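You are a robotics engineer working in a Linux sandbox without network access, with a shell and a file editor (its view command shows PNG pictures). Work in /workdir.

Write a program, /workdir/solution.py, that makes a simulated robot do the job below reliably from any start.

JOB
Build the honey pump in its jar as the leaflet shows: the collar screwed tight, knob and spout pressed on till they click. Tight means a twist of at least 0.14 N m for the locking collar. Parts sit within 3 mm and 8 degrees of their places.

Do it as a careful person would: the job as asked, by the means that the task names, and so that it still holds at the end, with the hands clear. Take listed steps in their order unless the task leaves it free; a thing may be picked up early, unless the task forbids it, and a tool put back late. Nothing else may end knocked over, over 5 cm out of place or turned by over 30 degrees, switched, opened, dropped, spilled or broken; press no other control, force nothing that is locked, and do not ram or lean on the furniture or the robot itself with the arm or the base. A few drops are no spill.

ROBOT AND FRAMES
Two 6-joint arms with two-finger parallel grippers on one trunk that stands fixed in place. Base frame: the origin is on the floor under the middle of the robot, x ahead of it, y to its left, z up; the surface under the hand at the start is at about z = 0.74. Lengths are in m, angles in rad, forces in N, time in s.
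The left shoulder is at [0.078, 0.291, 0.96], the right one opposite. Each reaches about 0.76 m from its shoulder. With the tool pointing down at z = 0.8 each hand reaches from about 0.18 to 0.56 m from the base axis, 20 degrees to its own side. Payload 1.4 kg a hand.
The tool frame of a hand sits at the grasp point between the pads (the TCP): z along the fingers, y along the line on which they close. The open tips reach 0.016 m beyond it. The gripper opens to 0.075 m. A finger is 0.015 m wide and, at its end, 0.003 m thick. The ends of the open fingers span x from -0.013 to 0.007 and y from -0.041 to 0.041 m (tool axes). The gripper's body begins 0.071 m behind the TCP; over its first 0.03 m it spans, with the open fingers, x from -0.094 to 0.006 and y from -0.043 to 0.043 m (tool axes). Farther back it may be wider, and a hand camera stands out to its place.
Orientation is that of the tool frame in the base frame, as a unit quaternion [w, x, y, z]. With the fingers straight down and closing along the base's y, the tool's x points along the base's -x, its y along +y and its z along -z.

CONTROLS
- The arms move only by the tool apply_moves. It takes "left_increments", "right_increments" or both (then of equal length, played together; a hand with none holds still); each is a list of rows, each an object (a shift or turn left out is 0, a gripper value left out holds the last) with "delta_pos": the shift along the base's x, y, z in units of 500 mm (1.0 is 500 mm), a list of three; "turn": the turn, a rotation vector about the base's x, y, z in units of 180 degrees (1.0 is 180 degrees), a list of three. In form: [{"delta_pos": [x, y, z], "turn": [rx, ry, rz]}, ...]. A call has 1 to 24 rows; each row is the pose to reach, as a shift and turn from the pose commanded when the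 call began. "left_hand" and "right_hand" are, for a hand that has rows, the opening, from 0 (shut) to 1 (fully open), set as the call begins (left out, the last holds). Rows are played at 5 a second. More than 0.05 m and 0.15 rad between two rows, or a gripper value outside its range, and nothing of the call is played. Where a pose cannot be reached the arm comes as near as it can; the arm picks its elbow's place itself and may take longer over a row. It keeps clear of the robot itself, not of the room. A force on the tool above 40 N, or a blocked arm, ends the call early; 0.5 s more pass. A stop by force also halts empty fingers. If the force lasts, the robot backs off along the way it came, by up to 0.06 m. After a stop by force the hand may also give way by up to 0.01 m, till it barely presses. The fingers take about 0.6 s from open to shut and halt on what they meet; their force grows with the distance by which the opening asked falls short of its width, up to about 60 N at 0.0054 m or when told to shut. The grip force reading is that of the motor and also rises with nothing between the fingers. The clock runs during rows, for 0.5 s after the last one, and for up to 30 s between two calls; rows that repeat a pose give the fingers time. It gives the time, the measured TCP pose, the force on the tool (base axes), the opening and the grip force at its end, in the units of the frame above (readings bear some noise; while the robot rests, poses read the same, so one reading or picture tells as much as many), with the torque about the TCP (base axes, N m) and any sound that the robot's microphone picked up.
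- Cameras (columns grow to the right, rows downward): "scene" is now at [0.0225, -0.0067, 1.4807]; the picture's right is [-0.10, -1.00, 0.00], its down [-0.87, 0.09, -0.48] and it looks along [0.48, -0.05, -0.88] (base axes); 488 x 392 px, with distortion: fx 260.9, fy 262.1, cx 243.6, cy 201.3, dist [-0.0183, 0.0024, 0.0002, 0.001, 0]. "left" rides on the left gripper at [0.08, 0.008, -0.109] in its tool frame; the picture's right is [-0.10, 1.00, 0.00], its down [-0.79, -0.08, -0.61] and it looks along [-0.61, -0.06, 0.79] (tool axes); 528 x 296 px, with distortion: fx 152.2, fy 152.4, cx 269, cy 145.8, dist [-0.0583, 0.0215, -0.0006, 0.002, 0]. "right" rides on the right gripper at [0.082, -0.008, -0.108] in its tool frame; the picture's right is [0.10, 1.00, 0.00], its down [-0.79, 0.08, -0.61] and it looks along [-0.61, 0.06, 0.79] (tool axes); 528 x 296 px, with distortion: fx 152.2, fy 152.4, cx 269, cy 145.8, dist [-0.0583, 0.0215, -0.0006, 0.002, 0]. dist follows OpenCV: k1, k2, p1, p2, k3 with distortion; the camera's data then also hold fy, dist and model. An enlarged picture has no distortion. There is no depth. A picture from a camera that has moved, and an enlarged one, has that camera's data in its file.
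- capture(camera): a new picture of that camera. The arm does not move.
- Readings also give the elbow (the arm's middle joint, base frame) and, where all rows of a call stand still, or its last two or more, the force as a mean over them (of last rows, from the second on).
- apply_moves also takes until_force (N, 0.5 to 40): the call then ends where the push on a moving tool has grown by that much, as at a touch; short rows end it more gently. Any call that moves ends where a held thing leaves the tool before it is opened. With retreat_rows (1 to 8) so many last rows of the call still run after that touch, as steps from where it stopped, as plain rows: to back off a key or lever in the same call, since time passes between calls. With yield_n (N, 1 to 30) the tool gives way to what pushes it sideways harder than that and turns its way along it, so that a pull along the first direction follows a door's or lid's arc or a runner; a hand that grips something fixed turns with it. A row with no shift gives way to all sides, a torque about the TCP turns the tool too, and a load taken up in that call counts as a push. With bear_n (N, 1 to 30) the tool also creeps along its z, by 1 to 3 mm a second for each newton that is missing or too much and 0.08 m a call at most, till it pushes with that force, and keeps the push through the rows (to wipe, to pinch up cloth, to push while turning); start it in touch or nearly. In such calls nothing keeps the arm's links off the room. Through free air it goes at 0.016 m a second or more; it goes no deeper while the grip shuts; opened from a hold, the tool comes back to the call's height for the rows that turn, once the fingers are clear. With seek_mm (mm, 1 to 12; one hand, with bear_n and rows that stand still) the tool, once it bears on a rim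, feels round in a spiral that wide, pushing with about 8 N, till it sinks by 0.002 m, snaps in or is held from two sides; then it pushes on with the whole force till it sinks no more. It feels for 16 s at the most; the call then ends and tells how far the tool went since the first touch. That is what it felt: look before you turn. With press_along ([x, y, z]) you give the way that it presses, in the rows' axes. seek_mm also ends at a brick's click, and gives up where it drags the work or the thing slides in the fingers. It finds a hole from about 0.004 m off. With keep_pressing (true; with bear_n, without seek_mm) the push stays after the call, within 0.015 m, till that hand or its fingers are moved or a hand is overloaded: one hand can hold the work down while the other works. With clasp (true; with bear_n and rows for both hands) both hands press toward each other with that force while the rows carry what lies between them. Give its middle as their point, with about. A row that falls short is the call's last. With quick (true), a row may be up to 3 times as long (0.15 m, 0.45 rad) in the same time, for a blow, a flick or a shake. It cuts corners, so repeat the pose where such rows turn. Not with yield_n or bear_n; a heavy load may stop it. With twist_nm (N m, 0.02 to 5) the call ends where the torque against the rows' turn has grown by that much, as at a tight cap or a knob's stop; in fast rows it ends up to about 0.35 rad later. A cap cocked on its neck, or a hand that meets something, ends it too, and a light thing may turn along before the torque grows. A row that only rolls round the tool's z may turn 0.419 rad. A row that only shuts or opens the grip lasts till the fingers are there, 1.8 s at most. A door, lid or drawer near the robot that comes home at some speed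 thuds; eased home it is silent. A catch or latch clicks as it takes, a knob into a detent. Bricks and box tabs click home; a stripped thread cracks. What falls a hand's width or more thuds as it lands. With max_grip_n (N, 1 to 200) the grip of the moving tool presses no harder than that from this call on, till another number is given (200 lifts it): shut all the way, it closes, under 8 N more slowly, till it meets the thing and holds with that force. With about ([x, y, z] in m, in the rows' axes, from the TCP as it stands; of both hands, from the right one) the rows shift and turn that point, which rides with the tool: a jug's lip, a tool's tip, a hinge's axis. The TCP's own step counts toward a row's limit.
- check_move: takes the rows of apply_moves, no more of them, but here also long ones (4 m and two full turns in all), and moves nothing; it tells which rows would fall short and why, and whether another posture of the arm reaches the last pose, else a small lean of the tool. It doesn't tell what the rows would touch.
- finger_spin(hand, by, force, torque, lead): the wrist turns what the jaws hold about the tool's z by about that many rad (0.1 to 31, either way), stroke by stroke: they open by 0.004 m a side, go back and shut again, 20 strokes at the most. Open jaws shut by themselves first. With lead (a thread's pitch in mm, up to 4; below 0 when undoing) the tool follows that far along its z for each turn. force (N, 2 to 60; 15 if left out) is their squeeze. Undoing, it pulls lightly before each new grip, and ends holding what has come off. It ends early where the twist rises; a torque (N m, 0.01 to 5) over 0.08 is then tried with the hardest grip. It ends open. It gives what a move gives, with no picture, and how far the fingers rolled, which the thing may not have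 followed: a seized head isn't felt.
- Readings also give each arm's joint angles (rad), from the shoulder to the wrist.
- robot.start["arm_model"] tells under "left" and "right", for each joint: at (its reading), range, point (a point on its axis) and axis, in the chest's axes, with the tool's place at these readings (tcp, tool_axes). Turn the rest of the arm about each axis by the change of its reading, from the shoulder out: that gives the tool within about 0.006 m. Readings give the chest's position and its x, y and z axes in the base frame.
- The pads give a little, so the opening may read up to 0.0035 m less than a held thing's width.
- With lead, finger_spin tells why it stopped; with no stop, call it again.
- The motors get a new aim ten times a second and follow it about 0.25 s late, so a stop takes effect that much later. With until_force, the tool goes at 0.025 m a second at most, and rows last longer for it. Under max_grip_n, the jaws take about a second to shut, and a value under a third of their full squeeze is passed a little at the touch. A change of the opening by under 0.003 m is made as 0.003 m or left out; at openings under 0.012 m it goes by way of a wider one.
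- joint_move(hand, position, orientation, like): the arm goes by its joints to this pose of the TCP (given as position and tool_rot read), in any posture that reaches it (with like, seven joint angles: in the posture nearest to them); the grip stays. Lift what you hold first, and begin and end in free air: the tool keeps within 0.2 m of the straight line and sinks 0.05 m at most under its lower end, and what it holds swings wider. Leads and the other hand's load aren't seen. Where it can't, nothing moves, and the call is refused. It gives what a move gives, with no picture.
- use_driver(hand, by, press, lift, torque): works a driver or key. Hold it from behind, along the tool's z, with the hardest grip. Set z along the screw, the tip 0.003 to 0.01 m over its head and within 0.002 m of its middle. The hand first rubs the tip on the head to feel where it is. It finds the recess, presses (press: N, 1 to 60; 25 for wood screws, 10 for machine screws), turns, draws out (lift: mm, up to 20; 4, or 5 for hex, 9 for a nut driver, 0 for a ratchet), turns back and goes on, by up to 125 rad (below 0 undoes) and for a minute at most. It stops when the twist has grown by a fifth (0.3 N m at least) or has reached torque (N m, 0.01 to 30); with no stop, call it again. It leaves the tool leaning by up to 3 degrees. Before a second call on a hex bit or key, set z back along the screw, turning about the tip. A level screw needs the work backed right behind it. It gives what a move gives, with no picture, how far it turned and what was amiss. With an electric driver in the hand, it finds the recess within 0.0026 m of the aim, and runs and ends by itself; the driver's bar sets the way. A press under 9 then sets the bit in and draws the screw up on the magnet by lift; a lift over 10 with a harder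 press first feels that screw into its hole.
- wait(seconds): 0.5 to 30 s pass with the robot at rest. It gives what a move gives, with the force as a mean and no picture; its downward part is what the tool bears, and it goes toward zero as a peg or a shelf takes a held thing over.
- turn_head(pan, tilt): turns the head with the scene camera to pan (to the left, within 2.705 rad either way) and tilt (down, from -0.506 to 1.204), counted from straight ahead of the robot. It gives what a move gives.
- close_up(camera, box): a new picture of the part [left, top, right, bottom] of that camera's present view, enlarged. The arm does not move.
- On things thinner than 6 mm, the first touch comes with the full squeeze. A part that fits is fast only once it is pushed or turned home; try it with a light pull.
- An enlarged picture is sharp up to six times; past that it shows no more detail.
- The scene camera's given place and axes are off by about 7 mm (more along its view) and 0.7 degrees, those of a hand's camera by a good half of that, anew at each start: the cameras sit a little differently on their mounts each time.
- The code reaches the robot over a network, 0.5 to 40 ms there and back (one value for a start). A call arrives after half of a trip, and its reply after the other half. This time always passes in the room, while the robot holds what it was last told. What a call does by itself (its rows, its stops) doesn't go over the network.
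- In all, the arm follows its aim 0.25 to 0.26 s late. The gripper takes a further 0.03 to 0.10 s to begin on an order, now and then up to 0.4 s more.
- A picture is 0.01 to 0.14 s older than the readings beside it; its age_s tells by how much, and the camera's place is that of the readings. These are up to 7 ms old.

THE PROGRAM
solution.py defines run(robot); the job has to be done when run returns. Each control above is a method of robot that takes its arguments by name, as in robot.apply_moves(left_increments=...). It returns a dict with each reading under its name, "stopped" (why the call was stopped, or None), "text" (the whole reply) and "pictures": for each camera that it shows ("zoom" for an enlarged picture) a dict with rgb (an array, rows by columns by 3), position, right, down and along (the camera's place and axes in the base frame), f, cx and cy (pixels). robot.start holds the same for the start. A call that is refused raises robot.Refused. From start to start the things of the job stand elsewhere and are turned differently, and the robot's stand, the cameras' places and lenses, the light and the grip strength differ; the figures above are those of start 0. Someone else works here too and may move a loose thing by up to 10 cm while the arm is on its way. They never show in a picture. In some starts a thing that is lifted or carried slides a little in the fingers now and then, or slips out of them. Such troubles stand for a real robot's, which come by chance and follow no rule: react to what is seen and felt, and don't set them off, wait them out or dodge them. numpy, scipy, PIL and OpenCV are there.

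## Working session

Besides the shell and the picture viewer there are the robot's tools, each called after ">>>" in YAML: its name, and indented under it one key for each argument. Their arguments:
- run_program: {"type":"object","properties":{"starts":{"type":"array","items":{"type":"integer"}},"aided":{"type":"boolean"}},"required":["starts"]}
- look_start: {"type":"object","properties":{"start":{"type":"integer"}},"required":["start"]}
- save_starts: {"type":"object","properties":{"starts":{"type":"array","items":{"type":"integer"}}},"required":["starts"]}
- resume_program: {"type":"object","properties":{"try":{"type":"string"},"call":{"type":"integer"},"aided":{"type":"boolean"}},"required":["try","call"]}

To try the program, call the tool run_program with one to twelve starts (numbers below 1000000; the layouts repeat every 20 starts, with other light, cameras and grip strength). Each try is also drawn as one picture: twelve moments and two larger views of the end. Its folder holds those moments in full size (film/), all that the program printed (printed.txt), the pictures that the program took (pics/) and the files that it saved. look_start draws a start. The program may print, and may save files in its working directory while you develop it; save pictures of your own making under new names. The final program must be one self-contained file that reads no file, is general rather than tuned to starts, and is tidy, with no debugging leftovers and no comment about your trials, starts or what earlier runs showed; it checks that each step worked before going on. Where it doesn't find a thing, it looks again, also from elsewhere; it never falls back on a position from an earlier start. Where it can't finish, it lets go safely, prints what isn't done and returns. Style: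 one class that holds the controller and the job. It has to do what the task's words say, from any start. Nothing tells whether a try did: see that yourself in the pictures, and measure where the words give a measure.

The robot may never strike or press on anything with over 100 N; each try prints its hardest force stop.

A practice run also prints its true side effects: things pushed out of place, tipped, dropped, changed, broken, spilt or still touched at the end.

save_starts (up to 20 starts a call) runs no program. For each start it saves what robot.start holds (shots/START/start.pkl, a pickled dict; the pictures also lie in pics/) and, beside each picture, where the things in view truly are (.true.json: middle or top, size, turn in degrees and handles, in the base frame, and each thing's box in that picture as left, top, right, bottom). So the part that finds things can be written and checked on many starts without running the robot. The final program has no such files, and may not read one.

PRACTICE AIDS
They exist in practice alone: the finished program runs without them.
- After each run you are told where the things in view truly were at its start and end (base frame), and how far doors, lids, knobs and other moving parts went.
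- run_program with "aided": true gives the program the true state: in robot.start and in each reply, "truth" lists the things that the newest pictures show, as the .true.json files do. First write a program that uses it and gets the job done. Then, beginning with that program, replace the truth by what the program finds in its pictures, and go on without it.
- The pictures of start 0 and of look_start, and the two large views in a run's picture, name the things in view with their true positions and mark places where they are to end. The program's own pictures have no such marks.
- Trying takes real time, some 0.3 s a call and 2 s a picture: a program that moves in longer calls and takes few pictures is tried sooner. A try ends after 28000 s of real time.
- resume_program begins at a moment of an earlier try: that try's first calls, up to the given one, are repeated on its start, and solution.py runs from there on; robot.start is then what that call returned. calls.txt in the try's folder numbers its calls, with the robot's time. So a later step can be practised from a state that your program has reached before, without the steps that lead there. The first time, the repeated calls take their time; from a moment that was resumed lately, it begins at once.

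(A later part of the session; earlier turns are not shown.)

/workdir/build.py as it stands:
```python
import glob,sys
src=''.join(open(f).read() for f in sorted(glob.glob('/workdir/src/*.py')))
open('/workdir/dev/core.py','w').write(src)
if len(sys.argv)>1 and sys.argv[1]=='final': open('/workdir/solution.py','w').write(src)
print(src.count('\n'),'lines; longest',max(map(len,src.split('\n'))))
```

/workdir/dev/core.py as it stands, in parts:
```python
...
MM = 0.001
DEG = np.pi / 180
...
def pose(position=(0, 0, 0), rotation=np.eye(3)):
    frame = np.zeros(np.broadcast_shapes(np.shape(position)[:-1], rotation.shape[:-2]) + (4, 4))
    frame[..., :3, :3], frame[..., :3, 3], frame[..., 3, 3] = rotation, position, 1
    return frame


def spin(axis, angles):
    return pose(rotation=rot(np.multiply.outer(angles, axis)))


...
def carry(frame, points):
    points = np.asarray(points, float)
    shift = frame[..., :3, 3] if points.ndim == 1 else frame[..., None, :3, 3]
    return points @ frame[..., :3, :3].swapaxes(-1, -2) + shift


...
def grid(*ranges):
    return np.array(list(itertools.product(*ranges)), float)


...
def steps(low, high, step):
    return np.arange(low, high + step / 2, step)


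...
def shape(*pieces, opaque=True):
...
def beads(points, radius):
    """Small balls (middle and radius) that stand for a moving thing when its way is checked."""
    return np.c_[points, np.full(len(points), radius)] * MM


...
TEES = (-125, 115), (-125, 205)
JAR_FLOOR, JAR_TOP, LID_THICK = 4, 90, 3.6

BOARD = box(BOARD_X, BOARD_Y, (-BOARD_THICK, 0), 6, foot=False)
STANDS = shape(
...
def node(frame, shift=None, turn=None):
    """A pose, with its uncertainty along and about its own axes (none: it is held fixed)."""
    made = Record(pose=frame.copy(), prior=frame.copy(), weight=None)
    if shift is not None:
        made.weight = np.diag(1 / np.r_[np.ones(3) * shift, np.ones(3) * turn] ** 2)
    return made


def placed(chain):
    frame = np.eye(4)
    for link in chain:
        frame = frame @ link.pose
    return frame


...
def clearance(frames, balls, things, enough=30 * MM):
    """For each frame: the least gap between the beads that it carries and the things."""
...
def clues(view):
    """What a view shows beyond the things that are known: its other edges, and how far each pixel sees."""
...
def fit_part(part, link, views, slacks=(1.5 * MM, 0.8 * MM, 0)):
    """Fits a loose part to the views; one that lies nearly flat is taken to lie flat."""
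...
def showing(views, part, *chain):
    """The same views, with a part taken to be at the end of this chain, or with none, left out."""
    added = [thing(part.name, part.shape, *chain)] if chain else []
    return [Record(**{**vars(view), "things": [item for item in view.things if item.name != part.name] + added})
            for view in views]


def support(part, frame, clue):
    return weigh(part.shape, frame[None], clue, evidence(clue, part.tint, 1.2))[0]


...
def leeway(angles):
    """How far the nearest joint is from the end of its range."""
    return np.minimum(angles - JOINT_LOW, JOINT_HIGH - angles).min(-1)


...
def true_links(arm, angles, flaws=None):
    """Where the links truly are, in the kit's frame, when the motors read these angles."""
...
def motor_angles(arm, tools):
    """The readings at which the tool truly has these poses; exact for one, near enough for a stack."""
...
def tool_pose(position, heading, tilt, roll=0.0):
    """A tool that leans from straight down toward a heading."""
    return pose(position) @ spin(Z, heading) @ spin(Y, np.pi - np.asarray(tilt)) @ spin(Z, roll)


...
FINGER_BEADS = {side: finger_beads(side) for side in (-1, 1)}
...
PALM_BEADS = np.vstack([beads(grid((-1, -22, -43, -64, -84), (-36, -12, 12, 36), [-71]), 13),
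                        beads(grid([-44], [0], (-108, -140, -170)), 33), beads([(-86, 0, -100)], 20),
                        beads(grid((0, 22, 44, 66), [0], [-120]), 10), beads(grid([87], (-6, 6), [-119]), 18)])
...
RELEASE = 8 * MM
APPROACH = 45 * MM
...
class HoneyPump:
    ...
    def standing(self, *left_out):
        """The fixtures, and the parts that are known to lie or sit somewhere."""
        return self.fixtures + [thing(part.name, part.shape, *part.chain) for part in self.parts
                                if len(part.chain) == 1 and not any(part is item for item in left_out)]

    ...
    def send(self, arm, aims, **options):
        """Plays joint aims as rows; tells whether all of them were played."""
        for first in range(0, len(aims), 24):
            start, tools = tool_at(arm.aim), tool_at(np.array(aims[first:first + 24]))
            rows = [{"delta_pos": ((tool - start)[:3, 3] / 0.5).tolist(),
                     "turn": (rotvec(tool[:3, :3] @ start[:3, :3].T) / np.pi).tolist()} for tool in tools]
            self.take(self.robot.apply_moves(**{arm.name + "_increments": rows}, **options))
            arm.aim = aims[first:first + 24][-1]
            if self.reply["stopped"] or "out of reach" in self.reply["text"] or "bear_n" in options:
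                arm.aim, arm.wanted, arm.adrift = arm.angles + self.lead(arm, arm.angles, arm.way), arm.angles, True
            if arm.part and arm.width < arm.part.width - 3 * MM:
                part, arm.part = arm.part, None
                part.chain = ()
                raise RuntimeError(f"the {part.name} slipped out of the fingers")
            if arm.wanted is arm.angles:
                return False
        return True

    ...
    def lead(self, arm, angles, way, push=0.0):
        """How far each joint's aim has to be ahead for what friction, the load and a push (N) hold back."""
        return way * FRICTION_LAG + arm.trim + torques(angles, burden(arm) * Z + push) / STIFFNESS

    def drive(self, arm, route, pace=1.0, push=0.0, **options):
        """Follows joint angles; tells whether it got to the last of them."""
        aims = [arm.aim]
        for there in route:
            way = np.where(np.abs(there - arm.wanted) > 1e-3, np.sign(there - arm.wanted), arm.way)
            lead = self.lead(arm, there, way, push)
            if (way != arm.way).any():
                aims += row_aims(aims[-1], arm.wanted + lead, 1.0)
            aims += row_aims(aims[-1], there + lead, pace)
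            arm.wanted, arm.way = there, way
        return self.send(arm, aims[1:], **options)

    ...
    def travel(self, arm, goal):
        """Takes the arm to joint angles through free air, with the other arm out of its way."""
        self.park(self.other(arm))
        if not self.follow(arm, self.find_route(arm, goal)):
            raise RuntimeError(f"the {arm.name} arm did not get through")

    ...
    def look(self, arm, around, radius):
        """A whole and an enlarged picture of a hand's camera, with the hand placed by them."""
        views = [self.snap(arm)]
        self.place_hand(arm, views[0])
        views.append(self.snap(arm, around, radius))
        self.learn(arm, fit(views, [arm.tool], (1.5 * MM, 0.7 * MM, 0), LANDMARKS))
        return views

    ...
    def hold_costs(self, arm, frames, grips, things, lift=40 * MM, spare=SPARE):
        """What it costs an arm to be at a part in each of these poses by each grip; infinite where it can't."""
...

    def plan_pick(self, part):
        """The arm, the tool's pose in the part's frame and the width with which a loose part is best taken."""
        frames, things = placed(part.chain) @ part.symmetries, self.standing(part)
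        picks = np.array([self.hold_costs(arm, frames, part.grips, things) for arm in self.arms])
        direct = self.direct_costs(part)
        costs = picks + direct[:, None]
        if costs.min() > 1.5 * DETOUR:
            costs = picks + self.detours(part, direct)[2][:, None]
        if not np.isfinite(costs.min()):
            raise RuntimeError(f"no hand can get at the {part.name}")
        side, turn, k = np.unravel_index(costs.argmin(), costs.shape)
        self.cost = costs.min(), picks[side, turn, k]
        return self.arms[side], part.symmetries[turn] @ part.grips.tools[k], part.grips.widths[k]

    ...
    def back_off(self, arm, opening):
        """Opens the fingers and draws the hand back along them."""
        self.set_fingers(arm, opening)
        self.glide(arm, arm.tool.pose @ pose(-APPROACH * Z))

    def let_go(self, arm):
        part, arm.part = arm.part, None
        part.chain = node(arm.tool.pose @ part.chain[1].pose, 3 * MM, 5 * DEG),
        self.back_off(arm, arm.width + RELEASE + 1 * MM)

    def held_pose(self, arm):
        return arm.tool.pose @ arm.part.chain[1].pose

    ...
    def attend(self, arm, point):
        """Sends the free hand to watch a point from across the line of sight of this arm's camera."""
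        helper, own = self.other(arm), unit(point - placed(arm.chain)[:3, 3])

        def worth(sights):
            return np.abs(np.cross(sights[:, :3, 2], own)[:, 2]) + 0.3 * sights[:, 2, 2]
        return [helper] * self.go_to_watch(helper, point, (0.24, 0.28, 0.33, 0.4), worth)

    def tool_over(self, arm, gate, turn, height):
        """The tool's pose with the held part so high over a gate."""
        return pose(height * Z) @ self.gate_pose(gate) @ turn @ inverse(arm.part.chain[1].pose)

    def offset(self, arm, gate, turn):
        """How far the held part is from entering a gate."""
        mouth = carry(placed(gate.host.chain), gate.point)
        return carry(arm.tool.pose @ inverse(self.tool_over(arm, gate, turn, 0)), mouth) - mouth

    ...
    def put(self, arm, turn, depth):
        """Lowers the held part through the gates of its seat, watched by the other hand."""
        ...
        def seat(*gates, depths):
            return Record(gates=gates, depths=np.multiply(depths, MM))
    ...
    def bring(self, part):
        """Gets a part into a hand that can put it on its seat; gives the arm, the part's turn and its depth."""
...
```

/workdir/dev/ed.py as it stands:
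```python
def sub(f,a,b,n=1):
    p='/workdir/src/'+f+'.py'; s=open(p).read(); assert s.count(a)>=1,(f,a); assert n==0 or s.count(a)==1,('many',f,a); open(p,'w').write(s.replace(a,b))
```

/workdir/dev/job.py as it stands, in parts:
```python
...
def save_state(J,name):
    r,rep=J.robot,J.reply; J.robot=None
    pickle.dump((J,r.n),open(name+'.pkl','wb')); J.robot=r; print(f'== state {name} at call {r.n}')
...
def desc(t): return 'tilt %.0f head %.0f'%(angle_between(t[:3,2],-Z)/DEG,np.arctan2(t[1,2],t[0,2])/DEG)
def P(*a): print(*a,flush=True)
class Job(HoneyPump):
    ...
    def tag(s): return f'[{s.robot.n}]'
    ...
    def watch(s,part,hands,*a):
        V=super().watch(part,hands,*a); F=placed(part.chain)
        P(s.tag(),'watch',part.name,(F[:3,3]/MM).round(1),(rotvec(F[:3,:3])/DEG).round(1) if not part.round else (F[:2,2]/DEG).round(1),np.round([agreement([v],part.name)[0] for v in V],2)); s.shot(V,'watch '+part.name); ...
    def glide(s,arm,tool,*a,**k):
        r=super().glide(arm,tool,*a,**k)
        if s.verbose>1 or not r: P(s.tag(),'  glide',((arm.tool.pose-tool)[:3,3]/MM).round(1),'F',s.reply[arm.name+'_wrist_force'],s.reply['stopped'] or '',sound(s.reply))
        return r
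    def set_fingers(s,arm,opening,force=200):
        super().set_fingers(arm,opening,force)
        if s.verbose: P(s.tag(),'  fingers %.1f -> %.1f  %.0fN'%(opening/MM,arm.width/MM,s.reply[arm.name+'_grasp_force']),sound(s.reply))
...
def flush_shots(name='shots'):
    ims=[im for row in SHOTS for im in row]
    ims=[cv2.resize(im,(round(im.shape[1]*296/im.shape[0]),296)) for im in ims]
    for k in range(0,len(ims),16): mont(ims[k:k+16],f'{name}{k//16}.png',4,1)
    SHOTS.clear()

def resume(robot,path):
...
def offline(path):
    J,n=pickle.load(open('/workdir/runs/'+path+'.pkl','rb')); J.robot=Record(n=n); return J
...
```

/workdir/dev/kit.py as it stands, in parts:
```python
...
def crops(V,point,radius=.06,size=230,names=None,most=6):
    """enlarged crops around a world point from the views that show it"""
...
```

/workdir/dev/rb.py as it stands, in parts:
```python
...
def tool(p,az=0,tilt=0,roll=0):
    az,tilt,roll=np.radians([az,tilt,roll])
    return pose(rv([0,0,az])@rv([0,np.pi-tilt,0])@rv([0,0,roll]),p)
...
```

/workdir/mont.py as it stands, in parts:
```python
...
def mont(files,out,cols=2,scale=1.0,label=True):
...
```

>>> resume_program:
  try: "030_start3"
  call: 362

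```text
start 3: the program ran to its end; ended at 443 s after 10 calls; force stops 0; side effects: hp plunger is still touched; hp collar is still touched; picture: runs/031_start3/film.png
truly, at the start (base frame, m): pump body middle [0.421, 0.097, 0.81], turned -10.0 degrees; valve ball middle [0.29, 0.12, 0.768], turned -90.0 degrees; valve ball middle [0.29, 0.03, 0.768], turned -90.0 degrees; pump spring middle [0.538, 0.128, 0.767], turned -32.0 degrees; pump plunger middle [0.451, 0.179, 0.796], turned -64.0 degrees; jar lid middle [0.492, -0.3, 0.768], turned 6.0 degrees; portion ring middle [0.336, -0.082, 0.759], turned -25.0 degrees; locking collar middle [0.228, -0.26, 0.761], turned -5.0 degrees; pump knob middle [0.367, -0.341, 0.766], turned 110.0 degrees; pump spout middle [0.238, -0.356, 0.752], turned -119.0 degrees; honey jar middle [0.415, -0.085, 0.799], turned -90.0 degrees; pump board middle [0.385, -0.085, 0.77], turned -90.0 degrees; green staff t-shirt middle [0.4, -0.505, 0.784], its own corners (two of the hem, then the upper outer ends) [[0.304, -0.523, 0.742], [0.415, -0.489, 0.741], [0.306, -0.603, 0.749], [0.324, -0.443, 0.741]], the middle of its top edge [0.506, -0.535, 0.746], 12% lying open
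truly, at the end (base frame, m): pump body middle [0.409, -0.081, 0.821], turned -90.0 degrees; pump plunger middle [0.36, -0.063, 0.865], turned -76.0 degrees; jar lid middle [0.372, -0.081, 0.866], turned -90.0 degrees; portion ring middle [0.336, -0.082, 0.759], turned -25.0 degrees; locking collar middle [0.359, -0.063, 0.866], turned -67.0 degrees; pump knob middle [0.367, -0.341, 0.766], turned 110.0 degrees; pump spout middle [0.238, -0.356, 0.752], turned -119.0 degrees; honey jar middle [0.415, -0.085, 0.799], turned -90.0 degrees; pump board middle [0.385, -0.085, 0.77], turned -90.0 degrees; pump leaflet middle [0.72, -0.209, 0.873], turned -80.0 degrees; green staff t-shirt middle [0.4, -0.505, 0.784], its own corners (two of the hem, then the upper outer ends) [[0.304, -0.523, 0.742], [0.415, -0.489, 0.741], [0.306, -0.603, 0.749], [0.324, -0.443, 0.741]], the middle of its top edge [0.506, -0.535, 0.746], 12% lying open
00  -90  -80  -70  -59  -50  -40  -29  -20  -10    0   10   20   29   40   50   59]
[ 0.48  0.35  0.1  -0.14 -0.37 -0.59 -0.79 -0.99 -1.02 -0.81 -0.6  -0.38 -0.14  0.12  0.37  0.43  0.18 -0.09 -0.51 -0.58 -0.63 -0.67]
[ 8.  8.  8.  8.  9.  9.  9.  9.  8.  8.  8.  8.  8.  8.  8.  8.  8.  8.  7. -6. -6. -6.]
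[367] turn collar [  0.   19.5 100. ] tilt 43 head 89 z 142.6 F [0.4, 0.6, 0.7] T [-0.03, -0.12, 0.08] w 0.0398
[368] !! None ['right hand out of reach, approached as far as the arm can: row 4 (row 4: joint 6 at its end (1 is at the shoulder); short by 0.003 m and 0.087 rad)'] [array([ 0.82,  0.09,  1.54,  1.38, -0.01,  0.01]), array([0.24, 0.42, 2.  , 0.45, 0.71, 2.03])]
[368] turn collar [-0.  18.9 99.7] tilt 43 head 84 z 142.3 F [0.8, -0.4, 0.5] T [-0.02, -0.15, 0.01] w 0.0398
[369] !! None ['right hand out of reach, approached as far as the arm can: row 1 (row 1: joint 6 at its end (1 is at the shoulder); short by 0.004 m and 0.052 rad)'] [array([ 0.82,  0.09,  1.54,  1.38, -0.01,  0.01]), array([0.24, 0.42, 2.01, 0.44, 0.72, 2.04])]
[369] turn collar [-0.1 19.1 99.7] tilt 43 head 84 z 142.3 F [1.6, 0.6, 1.8] T [-0.07, -0.06, -0.02] w 0.0398
[370] !! None ['right hand out of reach, approached as far as the arm can: row 1 (row 1: joint 6 at its end (1 is at the shoulder); short by 0.005 m and 0.052 rad)'] [array([ 0.82,  0.09,  1.54,  1.38, -0.01,  0.01]), array([0.24, 0.42, 2.01, 0.44, 0.71, 2.04])]
[370] turn collar [-0.  18.9 99.6] tilt 43 head 84 z 142.1 F [1.5, 0.8, 0.3] T [0.06, -0.07, 0.04] w 0.0398
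[372] !! stopped in row 5 (right hand): the held thing left the tool; the commanded pose is now the measured one ['stopped in row 5 (right hand): the held thing left the tool; the commanded pose is now the measured one'] [array([ 0.82,  0.09,  1.54,  1.38, -0.01,  0.01]), array([0.36, 0.24, 2.21, 0.25, 0.59, 0.67])]
Traceback (most recent call last):
  File "solution.py", line 16, in run
    J.drive(arm,[motor_angles(arm,about(-a*DEG)@T0) for a in steps(20*k-15,20*k,5)],.5,push=-3*Z); rep('turn')
    ~~~~~~~^^^^^^^^^^^^^^^^^^^^^^^^^^^^^^^^^^^^^^^^^^^^^^^^^^^^^^^^^^^^^^^^^^^^^^^^^^^^^^^^^^^^^^
  File "/workdir/dev/core.py", line 1122, in drive
    return self.send(arm, aims[1:], **options)
           ~~~~~~~~~^^^^^^^^^^^^^^^^^^^^^^^^^^
  File "/workdir/dev/core.py", line 1093, in send
    raise RuntimeError(f"the {part.name} slipped out of the fingers")
RuntimeError: the collar slipped out of the fingers
{'apply_moves': [10, 48.4]} 49.96562886238098
```

```bash
cd /workdir; head -6 runs/031_start3/printed.txt
```

```text
[363] down collar [ -0.1  19.7 103. ] tilt 43 head 109 z 145.7 F [1.0, -0.5, -0.2] T [-0.04, -0.01, 0.01] w 0.0398
[364] down collar [  0.3  20.  100.4] tilt 43 head 109 z 143.0 F [0.2, -0.9, 2.0] T [-0.02, -0.12, -0.03] w 0.0398
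[365] down collar [  0.3  20.1 100.3] tilt 43 head 109 z 143.0 F [-0.2, -1.9, 1.8] T [0.0, -0.09, -0.05] w 0.0398
[366] down collar [ -0.4  20.9 100. ] tilt 43 head 109 z 142.6 F [-0.1, -2.4, 2.7] T [-0.11, -0.07, -0.02] w 0.0398
[-150 -140 -130 -119 -110 -100  -90  -80  -70  -59  -50  -40  -29  -20  -10    0   10   20   29   40   50   59]
[ 0.48  0.35  0.1  -0.14 -0.37 -0.59 -0.79 -0.99 -1.02 -0.81 -0.6  -0.38 -0.14  0.12  0.37  0.43  0.18 -0.09 -0.51 -0.58 -0.63 -0.67]
```

```bash
cd /workdir
python3 - <<'E'
import sys; sys.path.insert(0,'dev')
from ed import sub
sub('g_control','''        aims = [arm.aim]
        for there in route:''','''        if leeway(np.array(route)).min() < -0.12:
            raise RuntimeError(f"the {arm.name} arm can't reach that far")
        aims = [arm.aim]
        for there in route:''')
sub('g_control','''arm.aim, arm.wanted, arm.adrift = arm.angles + self.lead(arm, arm.angles, arm.way), arm.angles, True''',
'''arm.aim, arm.wanted, arm.adrift = arm.angles, arm.angles, True''')
sub('j_plan','''    def plan_pick(self, part):''','''    def plan_strokes(self):
        """The arm, and its grip, that can turn the collar farthest at a stroke; and the collar's turns along it."""
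        tools = tool_pose(17 * MM * Z, 0, steps(-40, 50, 5) * DEG) @ pose(np.array([2, 0, -6]) * MM)
        ways = Record(tools=tools, widths=np.full(len(tools), COLLAR_WIDTH))
        turns = spin(Z, steps(360, -360, -5) * DEG)
        frames = pose(np.r_[self.kit.collar.chain[0].pose[:2, 3], COLLAR_HOME]) @ turns
        costs = np.array([self.hold_costs(arm, frames, ways, self.standing(), 0, RELEASE) for arm in self.arms])
        for count in range(25, 4, -2):
            sums = np.lib.stride_tricks.sliding_window_view(costs, count, axis=1).sum(-1)
            if np.isfinite(sums.min()):
                side, first, k = np.unravel_index(sums.argmin(), sums.shape)
                return self.arms[side], turns[first:first + count] @ tools[k]
        raise RuntimeError("no hand can turn the collar")

    def plan_pick(self, part):''')
sub('c_parts','''JAR_FLOOR, JAR_TOP, LID_THICK = 4, 90, 3.6
''','''JAR_FLOOR, JAR_TOP, LID_THICK = 4, 90, 3.6
COLLAR_WIDTH, COLLAR_HOME = 42.3 * MM, 94 * MM
''')
E
python3 build.py
cat > solution.py <<'E'
import sys; sys.path.insert(0,'/workdir/dev')
from job import *
def run(robot):
    t0=time.time(); spy,J=resume(robot,'030_start3/collar_on'); J.verbose=1
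    arm=J.arms[1]; part=J.kit.collar
    def rep(t): P(J.tag(),t,desc(arm.tool.pose),(arm.tool.pose[:3,3]/MM).round(1),'F',J.reply[arm.name+'_wrist_force'],'T',J.reply[arm.name+'_ft_torque'],J.reply[arm.name+'_width'])
    try:
        J.glide(arm,pose(-8*MM*Z)@true_links(arm,arm.wanted)[6],.06); J.let_go(arm); part.done=True
        J.watch(part,[arm],steps(-8,8,1))
        arm,turns=J.plan_strokes(); C=pose(np.r_[part.chain[0].pose[:2,3],COLLAR_HOME]); T=C@turns; P(arm.name,len(T),desc(T[0]),desc(T[-1]))
        J.set_fingers(arm,COLLAR_WIDTH+RELEASE); J.travel(arm,motor_angles(arm,T[0]@pose(-APPROACH*Z))); J.watch(part,[arm],steps(-8,8,1))
        J.glide(arm,T[0]); J.verbose=0
        for k in range(12):
            rep('start'); save_state(J,f's{k}')
            J.set_fingers(arm,0,15); rep('shut')
            ok=J.drive(arm,[motor_angles(arm,t) for t in T[::2]],.9,push=-4*Z,twist_nm=.2); rep('turned')
            J.set_fingers(arm,COLLAR_WIDTH+RELEASE)
            J.watch(part,[arm],steps(-3,3,.5))
            if not ok: break
            J.drive(arm,[motor_angles(arm,t) for t in T[::-2]])
        save_state(J,'end')
    except Exception: traceback.print_exc(file=sys.stdout)
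    flush_shots(); print(spy.t,time.time()-t0)
E
```

```text
1666 lines; longest 127
```

>>> resume_program:
  try: "030_start3"
  call: 362

```text
start 3: the program ran to its end; ended at 589 s after 92 calls; force stops 0; side effects: none; picture: runs/032_start3/film.png
truly, at the start (base frame, m): pump body middle [0.421, 0.097, 0.81], turned -10.0 degrees; valve ball middle [0.29, 0.12, 0.768], turned -90.0 degrees; valve ball middle [0.29, 0.03, 0.768], turned -90.0 degrees; pump spring middle [0.538, 0.128, 0.767], turned -32.0 degrees; pump plunger middle [0.451, 0.179, 0.796], turned -64.0 degrees; jar lid middle [0.492, -0.3, 0.768], turned 6.0 degrees; portion ring middle [0.336, -0.082, 0.759], turned -25.0 degrees; locking collar middle [0.228, -0.26, 0.761], turned -5.0 degrees; pump knob middle [0.367, -0.341, 0.766], turned 110.0 degrees; pump spout middle [0.238, -0.356, 0.752], turned -119.0 degrees; honey jar middle [0.415, -0.085, 0.799], turned -90.0 degrees; pump board middle [0.385, -0.085, 0.77], turned -90.0 degrees; green staff t-shirt middle [0.4, -0.505, 0.784], its own corners (two of the hem, then the upper outer ends) [[0.304, -0.523, 0.742], [0.415, -0.489, 0.741], [0.306, -0.603, 0.749], [0.324, -0.443, 0.741]], the middle of its top edge [0.506, -0.535, 0.746], 12% lying open
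truly, at the end (base frame, m): pump body middle [0.415, -0.085, 0.814], turned -92.0 degrees; pump plunger middle [0.416, -0.065, 0.879], turned -76.0 degrees; jar lid middle [0.414, -0.084, 0.858], turned -90.0 degrees; portion ring middle [0.336, -0.082, 0.759], turned -25.0 degrees; locking collar middle [0.415, -0.065, 0.861], turned -77.0 degrees; pump knob middle [0.367, -0.341, 0.766], turned 110.0 degrees; pump spout middle [0.238, -0.356, 0.752], turned -119.0 degrees; honey jar middle [0.415, -0.085, 0.799], turned -90.0 degrees; pump board middle [0.385, -0.085, 0.77], turned -90.0 degrees; pump leaflet middle [0.72, -0.209, 0.873], turned -80.0 degrees; green staff t-shirt middle [0.4, -0.505, 0.784], its own corners (two of the hem, then the upper outer ends) [[0.304, -0.523, 0.742], [0.415, -0.489, 0.741], [0.306, -0.603, 0.749], [0.324, -0.443, 0.741]], the middle of its top edge [0.506, -0.535, 0.746], 12% lying open
42
[405] turned tilt 34 head -35 [ -4.1  22.2 117.8] F [-0.6, -1.3, 3.3] T [-0.03, 0.06, 0.03] 0.042
[409] watch collar [-0.2 20.4 97.7] [-0.6  0.4] [0.73 0.11]
[411] start tilt 34 head 85 [ -3.5  15.5 118.9] F [-2.6, -0.1, -0.6] T [-0.01, -0.02, -0.01] 0.0502
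== state s4 at call 411
[412] shut tilt 34 head 85 [ -1.4  15.7 119.9] F [-0.6, -0.1, -0.7] T [-0.02, 0.06, -0.03] 0.0416
[414] turned tilt 34 head -35 [ -4.4  22.  118.3] F [-0.4, -1.0, 4.3] T [-0.03, 0.09, 0.03] 0.0416
[418] watch collar [-0.1 20.5 97.1] [-0.9  0.2] [0.73 0.08]
[420] start tilt 34 head 85 [ -3.8  15.8 118.9] F [-1.2, 0.4, 0.3] T [-0.03, -0.04, -0.01] 0.0506
== state s5 at call 420
[421] shut tilt 34 head 85 [ -0.9  15.4 119.3] F [-0.6, -0.2, -0.4] T [-0.01, 0.03, 0.02] 0.0418
[423] turned tilt 34 head -35 [ -3.7  21.9 117.8] F [-1.4, -2.8, 2.1] T [0.1, -0.1, 0.05] 0.0418
[427] watch collar [-0.1 20.3 96.4] [-0.8  0.4] [0.68 0.11]
[429] start tilt 34 head 85 [ -2.7  16.7 119.1] F [-0.7, -0.4, 0.1] T [0.02, 0.0, -0.02] 0.0506
== state s6 at call 429
[430] shut tilt 34 head 85 [ -1.   16.1 119.3] F [-1.9, 0.2, 0.1] T [0.02, 0.06, 0.01] 0.0425
[432] turned tilt 34 head -34 [ -3.6  21.7 117.6] F [-0.9, -1.8, 3.4] T [-0.07, 0.01, 0.04] 0.0422
[436] watch collar [ 0.1 20.4 95.7] [-0.8  0.3] [0.7  0.05]
[438] start tilt 34 head 86 [ -3.9  15.7 119.1] F [-2.1, -0.5, -0.3] T [-0.04, -0.03, -0.03] 0.0504
== state s7 at call 438
[439] shut tilt 34 head 85 [ -1.8  15.8 120. ] F [1.1, -0.1, 0.0] T [0.02, 0.06, 0.01] 0.0416
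[441] turned tilt 34 head -35 [ -3.8  21.4 117.6] F [-0.6, -1.8, 2.2] T [0.01, 0.06, 0.03] 0.0416
[445] watch collar [ 0.2 20.  95. ] [-0.8  0.5] [0.68 0.09]
[447] start tilt 34 head 85 [ -3.1  16.  119. ] F [-1.9, -0.8, 0.2] T [0.02, -0.01, -0.01] 0.0506
== state s8 at call 447
[448] shut tilt 34 head 85 [ -1.   15.8 120.1] F [-1.1, 0.8, -0.1] T [-0.01, 0.03, -0.02] 0.0418
[450] !! stopped in row 4 (right hand): the torque grew by the amount asked; the commanded pose is now the measured one ['stopped in row 4 (right hand): the torque grew by the amount asked; the commanded pose is now the measured one'] [array([ 0.82,  0.09,  1.54,  1.38, -0.01,  0.01]), array([ 0.7 ,  0.56,  1.55,  0.88, -0.55,  1.2 ])]
[450] turned tilt 34 head -34 [ -2.   21.4 118.6] F [0.1, -1.1, -0.3] T [0.16, -0.1, 0.01] 0.0418
[454] watch collar [-0.6 21.  94.8] [-0.6  0.2] [0.66 0.03]
== state end at call 454
{'apply_moves': [59, 307.4], 'capture': [11, 7.0], 'close_up': [22, 11.8]} 333.1533269882202
```

```bash
cd /workdir; head -32 runs/032_start3/printed.txt; sed -n '447,451p' runs/032_start3/calls.txt
```

```text
[364]   fingers 48.8 -> 48.8  0N 
[368] watch collar [ -0.1  19.6 100.7] [-0.6  0.3] [0.78 0.8 ]
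right 25 tilt 35 head 85 tilt 35 head -35
[369]   fingers 50.3 -> 48.8  0N 
[374] watch collar [ -0.1  20.3 100.3] [-0.7 -0.8] [0.55 0.67]
[375] start tilt 34 head 85 [ -2.7  15.  119.5] F [0.8, -0.4, 0.5] T [-0.01, -0.01, 0.01] 0.0488
== state s0 at call 375
[376] shut tilt 34 head 85 [ -1.9  15.  117.9] F [0.3, -0.4, 2.2] T [0.03, 0.12, -0.04] 0.0422
[378] turned tilt 34 head -35 [ -4.9  22.1 116.6] F [-0.6, -2.0, 2.4] T [0.02, 0.07, 0.03] 0.0422
[382] watch collar [ 0.1 20.2 99.9] [-0.7  0.2] [0.75 0.  ]
[384] start tilt 34 head 85 [ -2.9  15.6 118.3] F [-0.8, -0.3, -0.8] T [-0.04, -0.04, -0.03] 0.0502
== state s1 at call 384
[385] shut tilt 34 head 85 [ -2.   15.9 119. ] F [-1.5, 0.3, 0.4] T [0.02, 0.05, 0.02] 0.042
[387] turned tilt 34 head -35 [ -3.9  21.9 117.3] F [-2.7, -0.9, 2.5] T [0.06, -0.07, 0.01] 0.0418
[391] watch collar [ 0.2 20.3 98.9] [-0.9  0.2] [0.73 0.05]
[393] start tilt 34 head 85 [ -2.8  16.  119.5] F [-2.7, -0.6, -0.4] T [0.01, -0.02, -0.02] 0.0499
== state s2 at call 393
[394] shut tilt 34 head 85 [ -2.   16.  119.8] F [-0.8, 0.0, 0.9] T [0.02, 0.03, -0.01] 0.0418
[396] turned tilt 34 head -34 [ -3.9  21.9 118.2] F [-1.8, -2.2, 3.5] T [0.02, -0.12, 0.02] 0.0418
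[400] watch collar [-0.2 20.6 98.5] [-0.8  0.2] [0.7  0.01]
[402] start tilt 34 head 85 [ -3.   15.8 119.2] F [-2.1, -0.8, -0.2] T [-0.03, -0.05, 0.01] 0.0506
== state s3 at call 402
[403] shut tilt 34 head 85 [ -1.5  15.5 119.4] F [-0.8, 0.2, 0.0] T [-0.01, 0.05, 0.01] 0.042
[405] turned tilt 34 head -35 [ -4.1  22.2 117.8] F [-0.6, -1.3, 3.3] T [-0.03, 0.06, 0.03] 0.042
[409] watch collar [-0.2 20.4 97.7] [-0.6  0.4] [0.73 0.11]
[411] start tilt 34 head 85 [ -3.5  15.5 118.9] F [-2.6, -0.1, -0.6] T [-0.01, -0.02, -0.01] 0.0502
== state s4 at call 411
[412] shut tilt 34 head 85 [ -1.4  15.7 119.9] F [-0.6, -0.1, -0.7] T [-0.02, 0.06, -0.03] 0.0416
[414] turned tilt 34 head -35 [ -4.4  22.  118.3] F [-0.4, -1.0, 4.3] T [-0.03, 0.09, 0.03] 0.0416
[418] watch collar [-0.1 20.5 97.1] [-0.9  0.2] [0.73 0.08]
[420] start tilt 34 head 85 [ -3.8  15.8 118.9] F [-1.2, 0.4, 0.3] T [-0.03, -0.04, -0.01] 0.0506
== state s5 at call 420
447 578.4 s apply_moves
448 579.7 s apply_moves
449 585.9 s apply_moves
450 588.0 s apply_moves
451 589.2 s apply_moves
```

```bash
cd /workdir
cat > solution.py <<'E'
import sys; sys.path.insert(0,'/workdir/dev')
from job import *
def run(robot):
    t0=time.time(); spy,J=resume(robot,'032_start3/end'); J.verbose=0
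    part=J.kit.collar; arm,turns=J.plan_strokes(); C=pose(np.r_[0,.02,COLLAR_HOME]); T=C@turns
    def head(t): return np.arctan2(t[1,2],t[0,2])/DEG
    def rep(t): P(t,'%.1f'%head(arm.tool.pose),'F',J.reply[arm.name+'_wrist_force'],'T',J.reply[arm.name+'_ft_torque'],J.reply[arm.name+'_width'])
    try:
        J.drive(arm,[motor_angles(arm,t) for t in T[::-2]]); J.set_fingers(arm,0,40); rep('shut')
        for a in steps(3,48,3):
            t=C@spin(Z,-a*DEG)@turns[0]
            J.drive(arm,[motor_angles(arm,t)],.3,push=-3*Z); rep('%.0f'%head(t))
        J.set_fingers(arm,COLLAR_WIDTH+RELEASE); J.watch(part,[arm],steps(-3,3,.5))
    except Exception: traceback.print_exc(file=sys.stdout)
E
```

```text
(no output)
```

>>> resume_program:
  try: "032_start3"
  call: 454

```text
start 3: the program ran to its end; ended at 617 s after 23 calls; force stops 0; side effects: none; picture: runs/033_start3/film.png
truly, at the start (base frame, m): pump body middle [0.421, 0.097, 0.81], turned -10.0 degrees; valve ball middle [0.29, 0.12, 0.768], turned -90.0 degrees; valve ball middle [0.29, 0.03, 0.768], turned -90.0 degrees; pump spring middle [0.538, 0.128, 0.767], turned -32.0 degrees; pump plunger middle [0.451, 0.179, 0.796], turned -64.0 degrees; jar lid middle [0.492, -0.3, 0.768], turned 6.0 degrees; portion ring middle [0.336, -0.082, 0.759], turned -25.0 degrees; locking collar middle [0.228, -0.26, 0.761], turned -5.0 degrees; pump knob middle [0.367, -0.341, 0.766], turned 110.0 degrees; pump spout middle [0.238, -0.356, 0.752], turned -119.0 degrees; honey jar middle [0.415, -0.085, 0.799], turned -90.0 degrees; pump board middle [0.385, -0.085, 0.77], turned -90.0 degrees; green staff t-shirt middle [0.4, -0.505, 0.784], its own corners (two of the hem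, then the upper outer ends) [[0.304, -0.523, 0.742], [0.415, -0.489, 0.741], [0.306, -0.603, 0.749], [0.324, -0.443, 0.741]], the middle of its top edge [0.506, -0.535, 0.746], 12% lying open
truly, at the end (base frame, m): pump body middle [0.415, -0.085, 0.814], turned -92.0 degrees; pump plunger middle [0.416, -0.065, 0.879], turned -77.0 degrees; jar lid middle [0.416, -0.084, 0.858], turned -91.0 degrees; portion ring middle [0.336, -0.082, 0.759], turned -25.0 degrees; locking collar middle [0.416, -0.065, 0.861], turned -77.0 degrees; pump knob middle [0.367, -0.341, 0.766], turned 110.0 degrees; pump spout middle [0.238, -0.356, 0.752], turned -119.0 degrees; honey jar middle [0.415, -0.085, 0.799], turned -90.0 degrees; pump board middle [0.385, -0.085, 0.77], turned -90.0 degrees; pump leaflet middle [0.72, -0.209, 0.873], turned -80.0 degrees; green staff t-shirt middle [0.4, -0.505, 0.784], its own corners (two of the hem, then the upper outer ends) [[0.304, -0.523, 0.742], [0.415, -0.489, 0.741], [0.306, -0.603, 0.749], [0.324, -0.443, 0.741]], the middle of its top edge [0.506, -0.535, 0.746], 12% lying open
shut 89.9 F [-0.6, 0.4, 0.3] T [-0.1, 0.08, 0.0] 0.0418
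87 86.9 F [1.8, 0.3, 3.5] T [0.01, 0.17, 0.38] 0.0416
84 84.3 F [2.1, -0.4, 3.4] T [0.0, 0.17, 0.66] 0.0418
81 81.7 F [1.4, -0.9, 4.3] T [0.03, 0.17, 0.75] 0.0418
78 79.5 F [2.5, -1.8, 4.0] T [-0.03, 0.2, 0.89] 0.042
75 76.5 F [2.4, -1.1, 3.9] T [0.04, 0.19, 0.83] 0.042
72 73.8 F [0.6, -2.2, 3.9] T [0.02, 0.17, 1.02] 0.0422
69 70.4 F [2.5, -2.0, 4.0] T [0.02, 0.22, 0.95] 0.0422
66 67.1 F [2.1, -1.6, 3.4] T [-0.02, 0.13, 0.68] 0.0422
63 62.8 F [0.9, -0.6, 1.8] T [-0.08, 0.05, 0.26] 0.0418
60 60.0 F [2.1, 0.2, 2.9] T [-0.04, 0.1, 0.26] 0.0416
57 57.2 F [2.2, 0.4, 0.8] T [-0.04, 0.06, 0.44] 0.0414
54 55.2 F [2.4, -1.7, 2.8] T [0.01, 0.15, 0.74] 0.0414
51 52.7 F [3.3, -2.0, 3.2] T [0.05, 0.18, 0.82] 0.0416
48 50.0 F [3.5, -1.2, 2.8] T [0.04, 0.19, 0.88] 0.0418
45 47.1 F [2.8, -1.6, 2.4] T [-0.02, 0.13, 0.81] 0.042
42 44.1 F [3.3, -0.6, 1.8] T [-0.12, 0.06, 0.91] 0.0422
[477] watch collar [ 1.  19.6 95. ] [-0.7  0.1] [0.69 0.  ]
```

```bash
cd /workdir
python3 - <<'E'
import sys; sys.path.insert(0,'dev')
from ed import sub
sub('f_grips','''    """The least gap between a hand and things; the palm has to keep farther off than the fingers."""
    gaps = [clearance(tools @ pose(np.multiply.outer(side * openings / 2, Y)), FINGER_BEADS[side], things)
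            for side in (-1, 1)]
    return np.min(gaps + [clearance(tools, PALM_BEADS, things) - 3 * MM], 0)''',
'''    """The least gap between a hand and things; the palm has to keep farther off than the fingers."""
    gaps = [clearance(tools @ pose(np.multiply.outer(side * openings / 2, Y)), FINGER_BEADS[side], things)
            for side in (-1, 1)]
    return np.min(gaps + [clearance(tools, PALM_BEADS, things, 36 * MM) - 6 * MM], 0)''')
sub('e_arm','''        rows.append(beads(grid(across, [side * thick / 2], [z]), thick / 2))
''','''        spare = max(-z / 12, 0)
        rows.append(beads(grid(across, [side * (thick / 2 + spare)], [z]), thick / 2 + spare))
''')
E
python3 build.py
cat > solution.py <<'E'
import sys; sys.path.insert(0,'/workdir/dev')
from job import *
def run(robot):
    t0=time.time(); spy,J=resume(robot,'032_start3/end'); J.verbose=1
    arm=J.arms[1]
    def rep(t): P(J.tag(),t,desc(arm.tool.pose),(J.held_pose(arm)[:3,3]/MM).round(1),(J.held_pose(arm)[:2,2]/DEG).round(1),'F',J.reply[arm.name+'_wrist_force'],'T',J.reply[arm.name+'_ft_torque'])
    try:
        J.back_off(arm,COLLAR_WIDTH+RELEASE)
        for part in J.parts[7:]:
            arm,turn,depth=J.bring(part); P('turn',desc(J.tool_over(arm,part.seat.gates[0],turn,0)),depth); save_state(J,part.name+'_held')
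            helpers=J.put(arm,turn,depth); P('offset',J.offset(arm,part.seat.gates[-1],turn)/MM)
            if part.name!='ring':
                save_state(J,part.name+'_on'); rep('on')
                for f in (5,10,15,20,25,30):
                    J.drive(arm,[motor_angles(arm,J.tool_over(arm,part.seat.gates[-1],turn,-depth))],.3,push=-f*Z); rep(f)
                    if 'click' in J.reply['text']: break
                J.drive(arm,[arm.angles]); rep(0)
            J.let_go(arm); part.done=True
            J.watch(part,[arm]+helpers,steps(-40,10,1))
            save_state(J,part.name.replace(' ','_'))
    except Exception: traceback.print_exc(file=sys.stdout)
    flush_shots(); print(spy.t,time.time()-t0)
E
```

```text
1667 lines; longest 127
```

>>> resume_program:
  try: "032_start3"
  call: 454

```text
start 3: the program ran to its end; ended at 643 s after 40 calls; force stops 0; side effects: none; picture: runs/034_start3/film.png
truly, at the start (base frame, m): pump body middle [0.421, 0.097, 0.81], turned -10.0 degrees; valve ball middle [0.29, 0.12, 0.768], turned -90.0 degrees; valve ball middle [0.29, 0.03, 0.768], turned -90.0 degrees; pump spring middle [0.538, 0.128, 0.767], turned -32.0 degrees; pump plunger middle [0.451, 0.179, 0.796], turned -64.0 degrees; jar lid middle [0.492, -0.3, 0.768], turned 6.0 degrees; portion ring middle [0.336, -0.082, 0.759], turned -25.0 degrees; locking collar middle [0.228, -0.26, 0.761], turned -5.0 degrees; pump knob middle [0.367, -0.341, 0.766], turned 110.0 degrees; pump spout middle [0.238, -0.356, 0.752], turned -119.0 degrees; honey jar middle [0.415, -0.085, 0.799], turned -90.0 degrees; pump board middle [0.385, -0.085, 0.77], turned -90.0 degrees; green staff t-shirt middle [0.4, -0.505, 0.784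], its own corners (two of the hem, then the upper outer ends) [[0.304, -0.523, 0.742], [0.415, -0.489, 0.741], [0.306, -0.603, 0.749], [0.324, -0.443, 0.741]], the middle of its top edge [0.506, -0.535, 0.746], 12% lying open
truly, at the end (base frame, m): pump body middle [0.415, -0.085, 0.814], turned -92.0 degrees; pump plunger middle [0.416, -0.065, 0.879], turned -76.0 degrees; jar lid middle [0.414, -0.084, 0.858], turned -90.0 degrees; portion ring middle [0.415, -0.065, 0.88], turned 126.0 degrees; locking collar middle [0.415, -0.065, 0.861], turned -77.0 degrees; pump knob middle [0.367, -0.341, 0.766], turned 110.0 degrees; pump spout middle [0.238, -0.356, 0.752], turned -119.0 degrees; green staff t-shirt middle [0.4, -0.505, 0.784], its own corners (two of the hem, then the upper outer ends) [[0.304, -0.523, 0.742], [0.415, -0.489, 0.741], [0.306, -0.603, 0.749], [0.324, -0.443, 0.741]], the middle of its top edge [0.506, -0.535, 0.746], 12% lying open; honey jar middle [0.415, -0.085, 0.799], turned -90.0 degrees; pump board middle [0.385, -0.085, 0.77], turned -90.0 degrees; pump leaflet middle [0.72, -0.209, 0.873], turned -80.0 degrees
[455]   fingers 50.3 -> 50.8  0N 
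[459] confirm ring right 0.51 0.9/0 [ 0.4 -0.3  0.   0.  -0.  -0. ]
[459] plan ring right [3.62 1.49] w 23.6 tilt 30 head -45
[460]   fingers 37.6 -> 37.8  0N 
[464] confirm ring right 0.78 0.8/0 [-0.  0. -0. -0.  0.  0.]
[467]   line_up 1 [-2.1 -0.1  0.7] -> [-0.1  0.8  0.7]
[468]   fingers 0.0 -> 23.3  9N 
[469]   fingers 0.0 -> 23.1  22N 
[473] measure ring slip [ 1.8  0.   0.2 -0.9 -2.1 -0.5] moved [ 0.5 -0.3  0.7] at [-76.5   3.2  40.8] [ 2. -1.] agree [0.82 0.  ]
turn tilt 33 head 107 0.025
== state ring_held at call 473
[478] measure ring slip [-1.  -0.4  1.8 -1.7  0.2 -1. ] moved [ 1.  -0.  -3.6] at [  3.9  19.2 190.5] [-2.3 -0.8] agree [0.73 0.79] host [ 1.2 20.1 81.8] [ 0.8  0.1 89.8]
[481]   line_up 2 [ 2.7 -0.5  2.9] -> [-0.5  0.2 -0.7]
[484] measure ring slip [-0.6 -0.4  0.1 -2.3  3.1 -1.6] moved [ 0.5  0.6 -0.7] at [  2.1  20.2 170.3] [-1.4 -3.8] agree [0.71 0.73] host [ 0.5 20.6 83.7] [ 1.5  0.2 89.8]
offset [ -0.0791   0.5563 -24.8909]
[487]   fingers 32.1 -> 31.9  0N 
[491] watch ring [  1.8  19.5 117.7] [-0.4 -0.9] [0.62 0.74]
== state ring at call 491
[494] confirm knob right 0.60 8.3/178 [ 0.6  0.2  0.9  0.3 -0.   0. ]
Traceback (most recent call last):
  File "solution.py", line 10, in run
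    arm,turn,depth=J.bring(part); P('turn',desc(J.tool_over(arm,part.seat.gates[0],turn,0)),depth); save_state(J,part.name+'_held')
                   ~~~~~~~^^^^^^
  File "/workdir/dev/core.py", line 1653, in bring
    self.pick(part)
    ~~~~~~~~~^^^^^^
  File "/workdir/dev/core.py", line 1486, in pick
    arm, grip, width = self.plan_pick(part)
                       ~~~~~~~~~~~~~~^^^^^^
  File "/workdir/dev/job.py", line 39, in plan_pick
    arm,g,w=r=super().plan_pick(part); P(s.tag(),'plan',part.name,arm.name,np.round(s.cost,2),'w %.1f'%(w/MM),desc(placed(part.chain)@g)); return r
              ~~~~~~~~~~~~~~~~~^^^^^^
  File "/workdir/dev/core.py", line 1477, in plan_pick
    raise RuntimeError(f"no hand can get at the {part.name}")
RuntimeError: no hand can get at the knob
{'apply_moves': [22, 54.7], 'capture': [7, 3.3], 'close_up': [11, 5.5]} 76.6452898979187
```

```bash
cd /workdir; cut -c1-190 runs/034_start3/printed.txt | head -70
```

```text
[455]   fingers 50.3 -> 50.8  0N 
[459] confirm ring right 0.51 0.9/0 [ 0.4 -0.3  0.   0.  -0.  -0. ]
[459] plan ring right [3.62 1.49] w 23.6 tilt 30 head -45
[460]   fingers 37.6 -> 37.8  0N 
[464] confirm ring right 0.78 0.8/0 [-0.  0. -0. -0.  0.  0.]
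[467]   line_up 1 [-2.1 -0.1  0.7] -> [-0.1  0.8  0.7]
[468]   fingers 0.0 -> 23.3  9N 
[469]   fingers 0.0 -> 23.1  22N 
[473] measure ring slip [ 1.8  0.   0.2 -0.9 -2.1 -0.5] moved [ 0.5 -0.3  0.7] at [-76.5   3.2  40.8] [ 2. -1.] agree [0.82 0.  ]
turn tilt 33 head 107 0.025
== state ring_held at call 473
[478] measure ring slip [-1.  -0.4  1.8 -1.7  0.2 -1. ] moved [ 1.  -0.  -3.6] at [  3.9  19.2 190.5] [-2.3 -0.8] agree [0.73 0.79] host [ 1.2 20.1 81.8] [ 0.8  0.1 89.8]
[481]   line_up 2 [ 2.7 -0.5  2.9] -> [-0.5  0.2 -0.7]
[484] measure ring slip [-0.6 -0.4  0.1 -2.3  3.1 -1.6] moved [ 0.5  0.6 -0.7] at [  2.1  20.2 170.3] [-1.4 -3.8] agree [0.71 0.73] host [ 0.5 20.6 83.7] [ 1.5  0.2 89.8]
offset [ -0.0791   0.5563 -24.8909]
[487]   fingers 32.1 -> 31.9  0N 
[491] watch ring [  1.8  19.5 117.7] [-0.4 -0.9] [0.62 0.74]
== state ring at call 491
[494] confirm knob right 0.60 8.3/178 [ 0.6  0.2  0.9  0.3 -0.   0. ]
Traceback (most recent call last):
  File "solution.py", line 10, in run
    arm,turn,depth=J.bring(part); P('turn',desc(J.tool_over(arm,part.seat.gates[0],turn,0)),depth); save_state(J,part.name+'_held')
                   ~~~~~~~^^^^^^
  File "/workdir/dev/core.py", line 1653, in bring
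    self.pick(part)
    ~~~~~~~~~^^^^^^
  File "/workdir/dev/core.py", line 1486, in pick
    arm, grip, width = self.plan_pick(part)
                       ~~~~~~~~~~~~~~^^^^^^
  File "/workdir/dev/job.py", line 39, in plan_pick
    arm,g,w=r=super().plan_pick(part); P(s.tag(),'plan',part.name,arm.name,np.round(s.cost,2),'w %.1f'%(w/MM),desc(placed(part.chain)@g)); return r
              ~~~~~~~~~~~~~~~~~^^^^^^
  File "/workdir/dev/core.py", line 1477, in plan_pick
    raise RuntimeError(f"no hand can get at the {part.name}")
RuntimeError: no hand can get at the knob
{'apply_moves': [22, 54.7], 'capture': [7, 3.3], 'close_up': [11, 5.5]} 76.6452898979187
```

```bash
cd /workdir
python3 - <<'E'
import sys; sys.path.insert(0,'/workdir/dev')
from job import *
J=offline('034_start3/ring'); part=J.kit.knob; V=showing(part.views,part); found=[clues(v) for v in V]
F0=placed(part.chain); print(F0[:3,3],F0[:3,2]); c=carry(F0,part.shape.middle)
up=pose((c[0],c[1],0.0)); rows=[]
for F in F0,up:
    link=node(F,3*MM,5*DEG); W=showing(V,part,link); fit_part(part,link,W,(4*MM,3*MM,2*MM,1*MM,.5*MM,0))
    print(link.pose[:3,3],link.pose[:3,2],np.round([support(part,link.pose,f) for f in found],2)); rows+=crops(W,c,.03,300,['knob'],4)
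mont(rows,'/tmp/v.png',4,1)
E
```

```text
[-0.048  -0.2566  0.0166] [-0.034  -0.0276 -0.999 ]
[-0.0471 -0.2571  0.015 ] [-0.0326 -0.0327 -0.9989] [0.64 0.   0.62 0.   0.   0.   0.54 0.  ]
[-0.0472 -0.2575  0.    ] [-0. -0.  1.] [0.3  0.   0.28 0.   0.   0.   0.29 0.  ]
```

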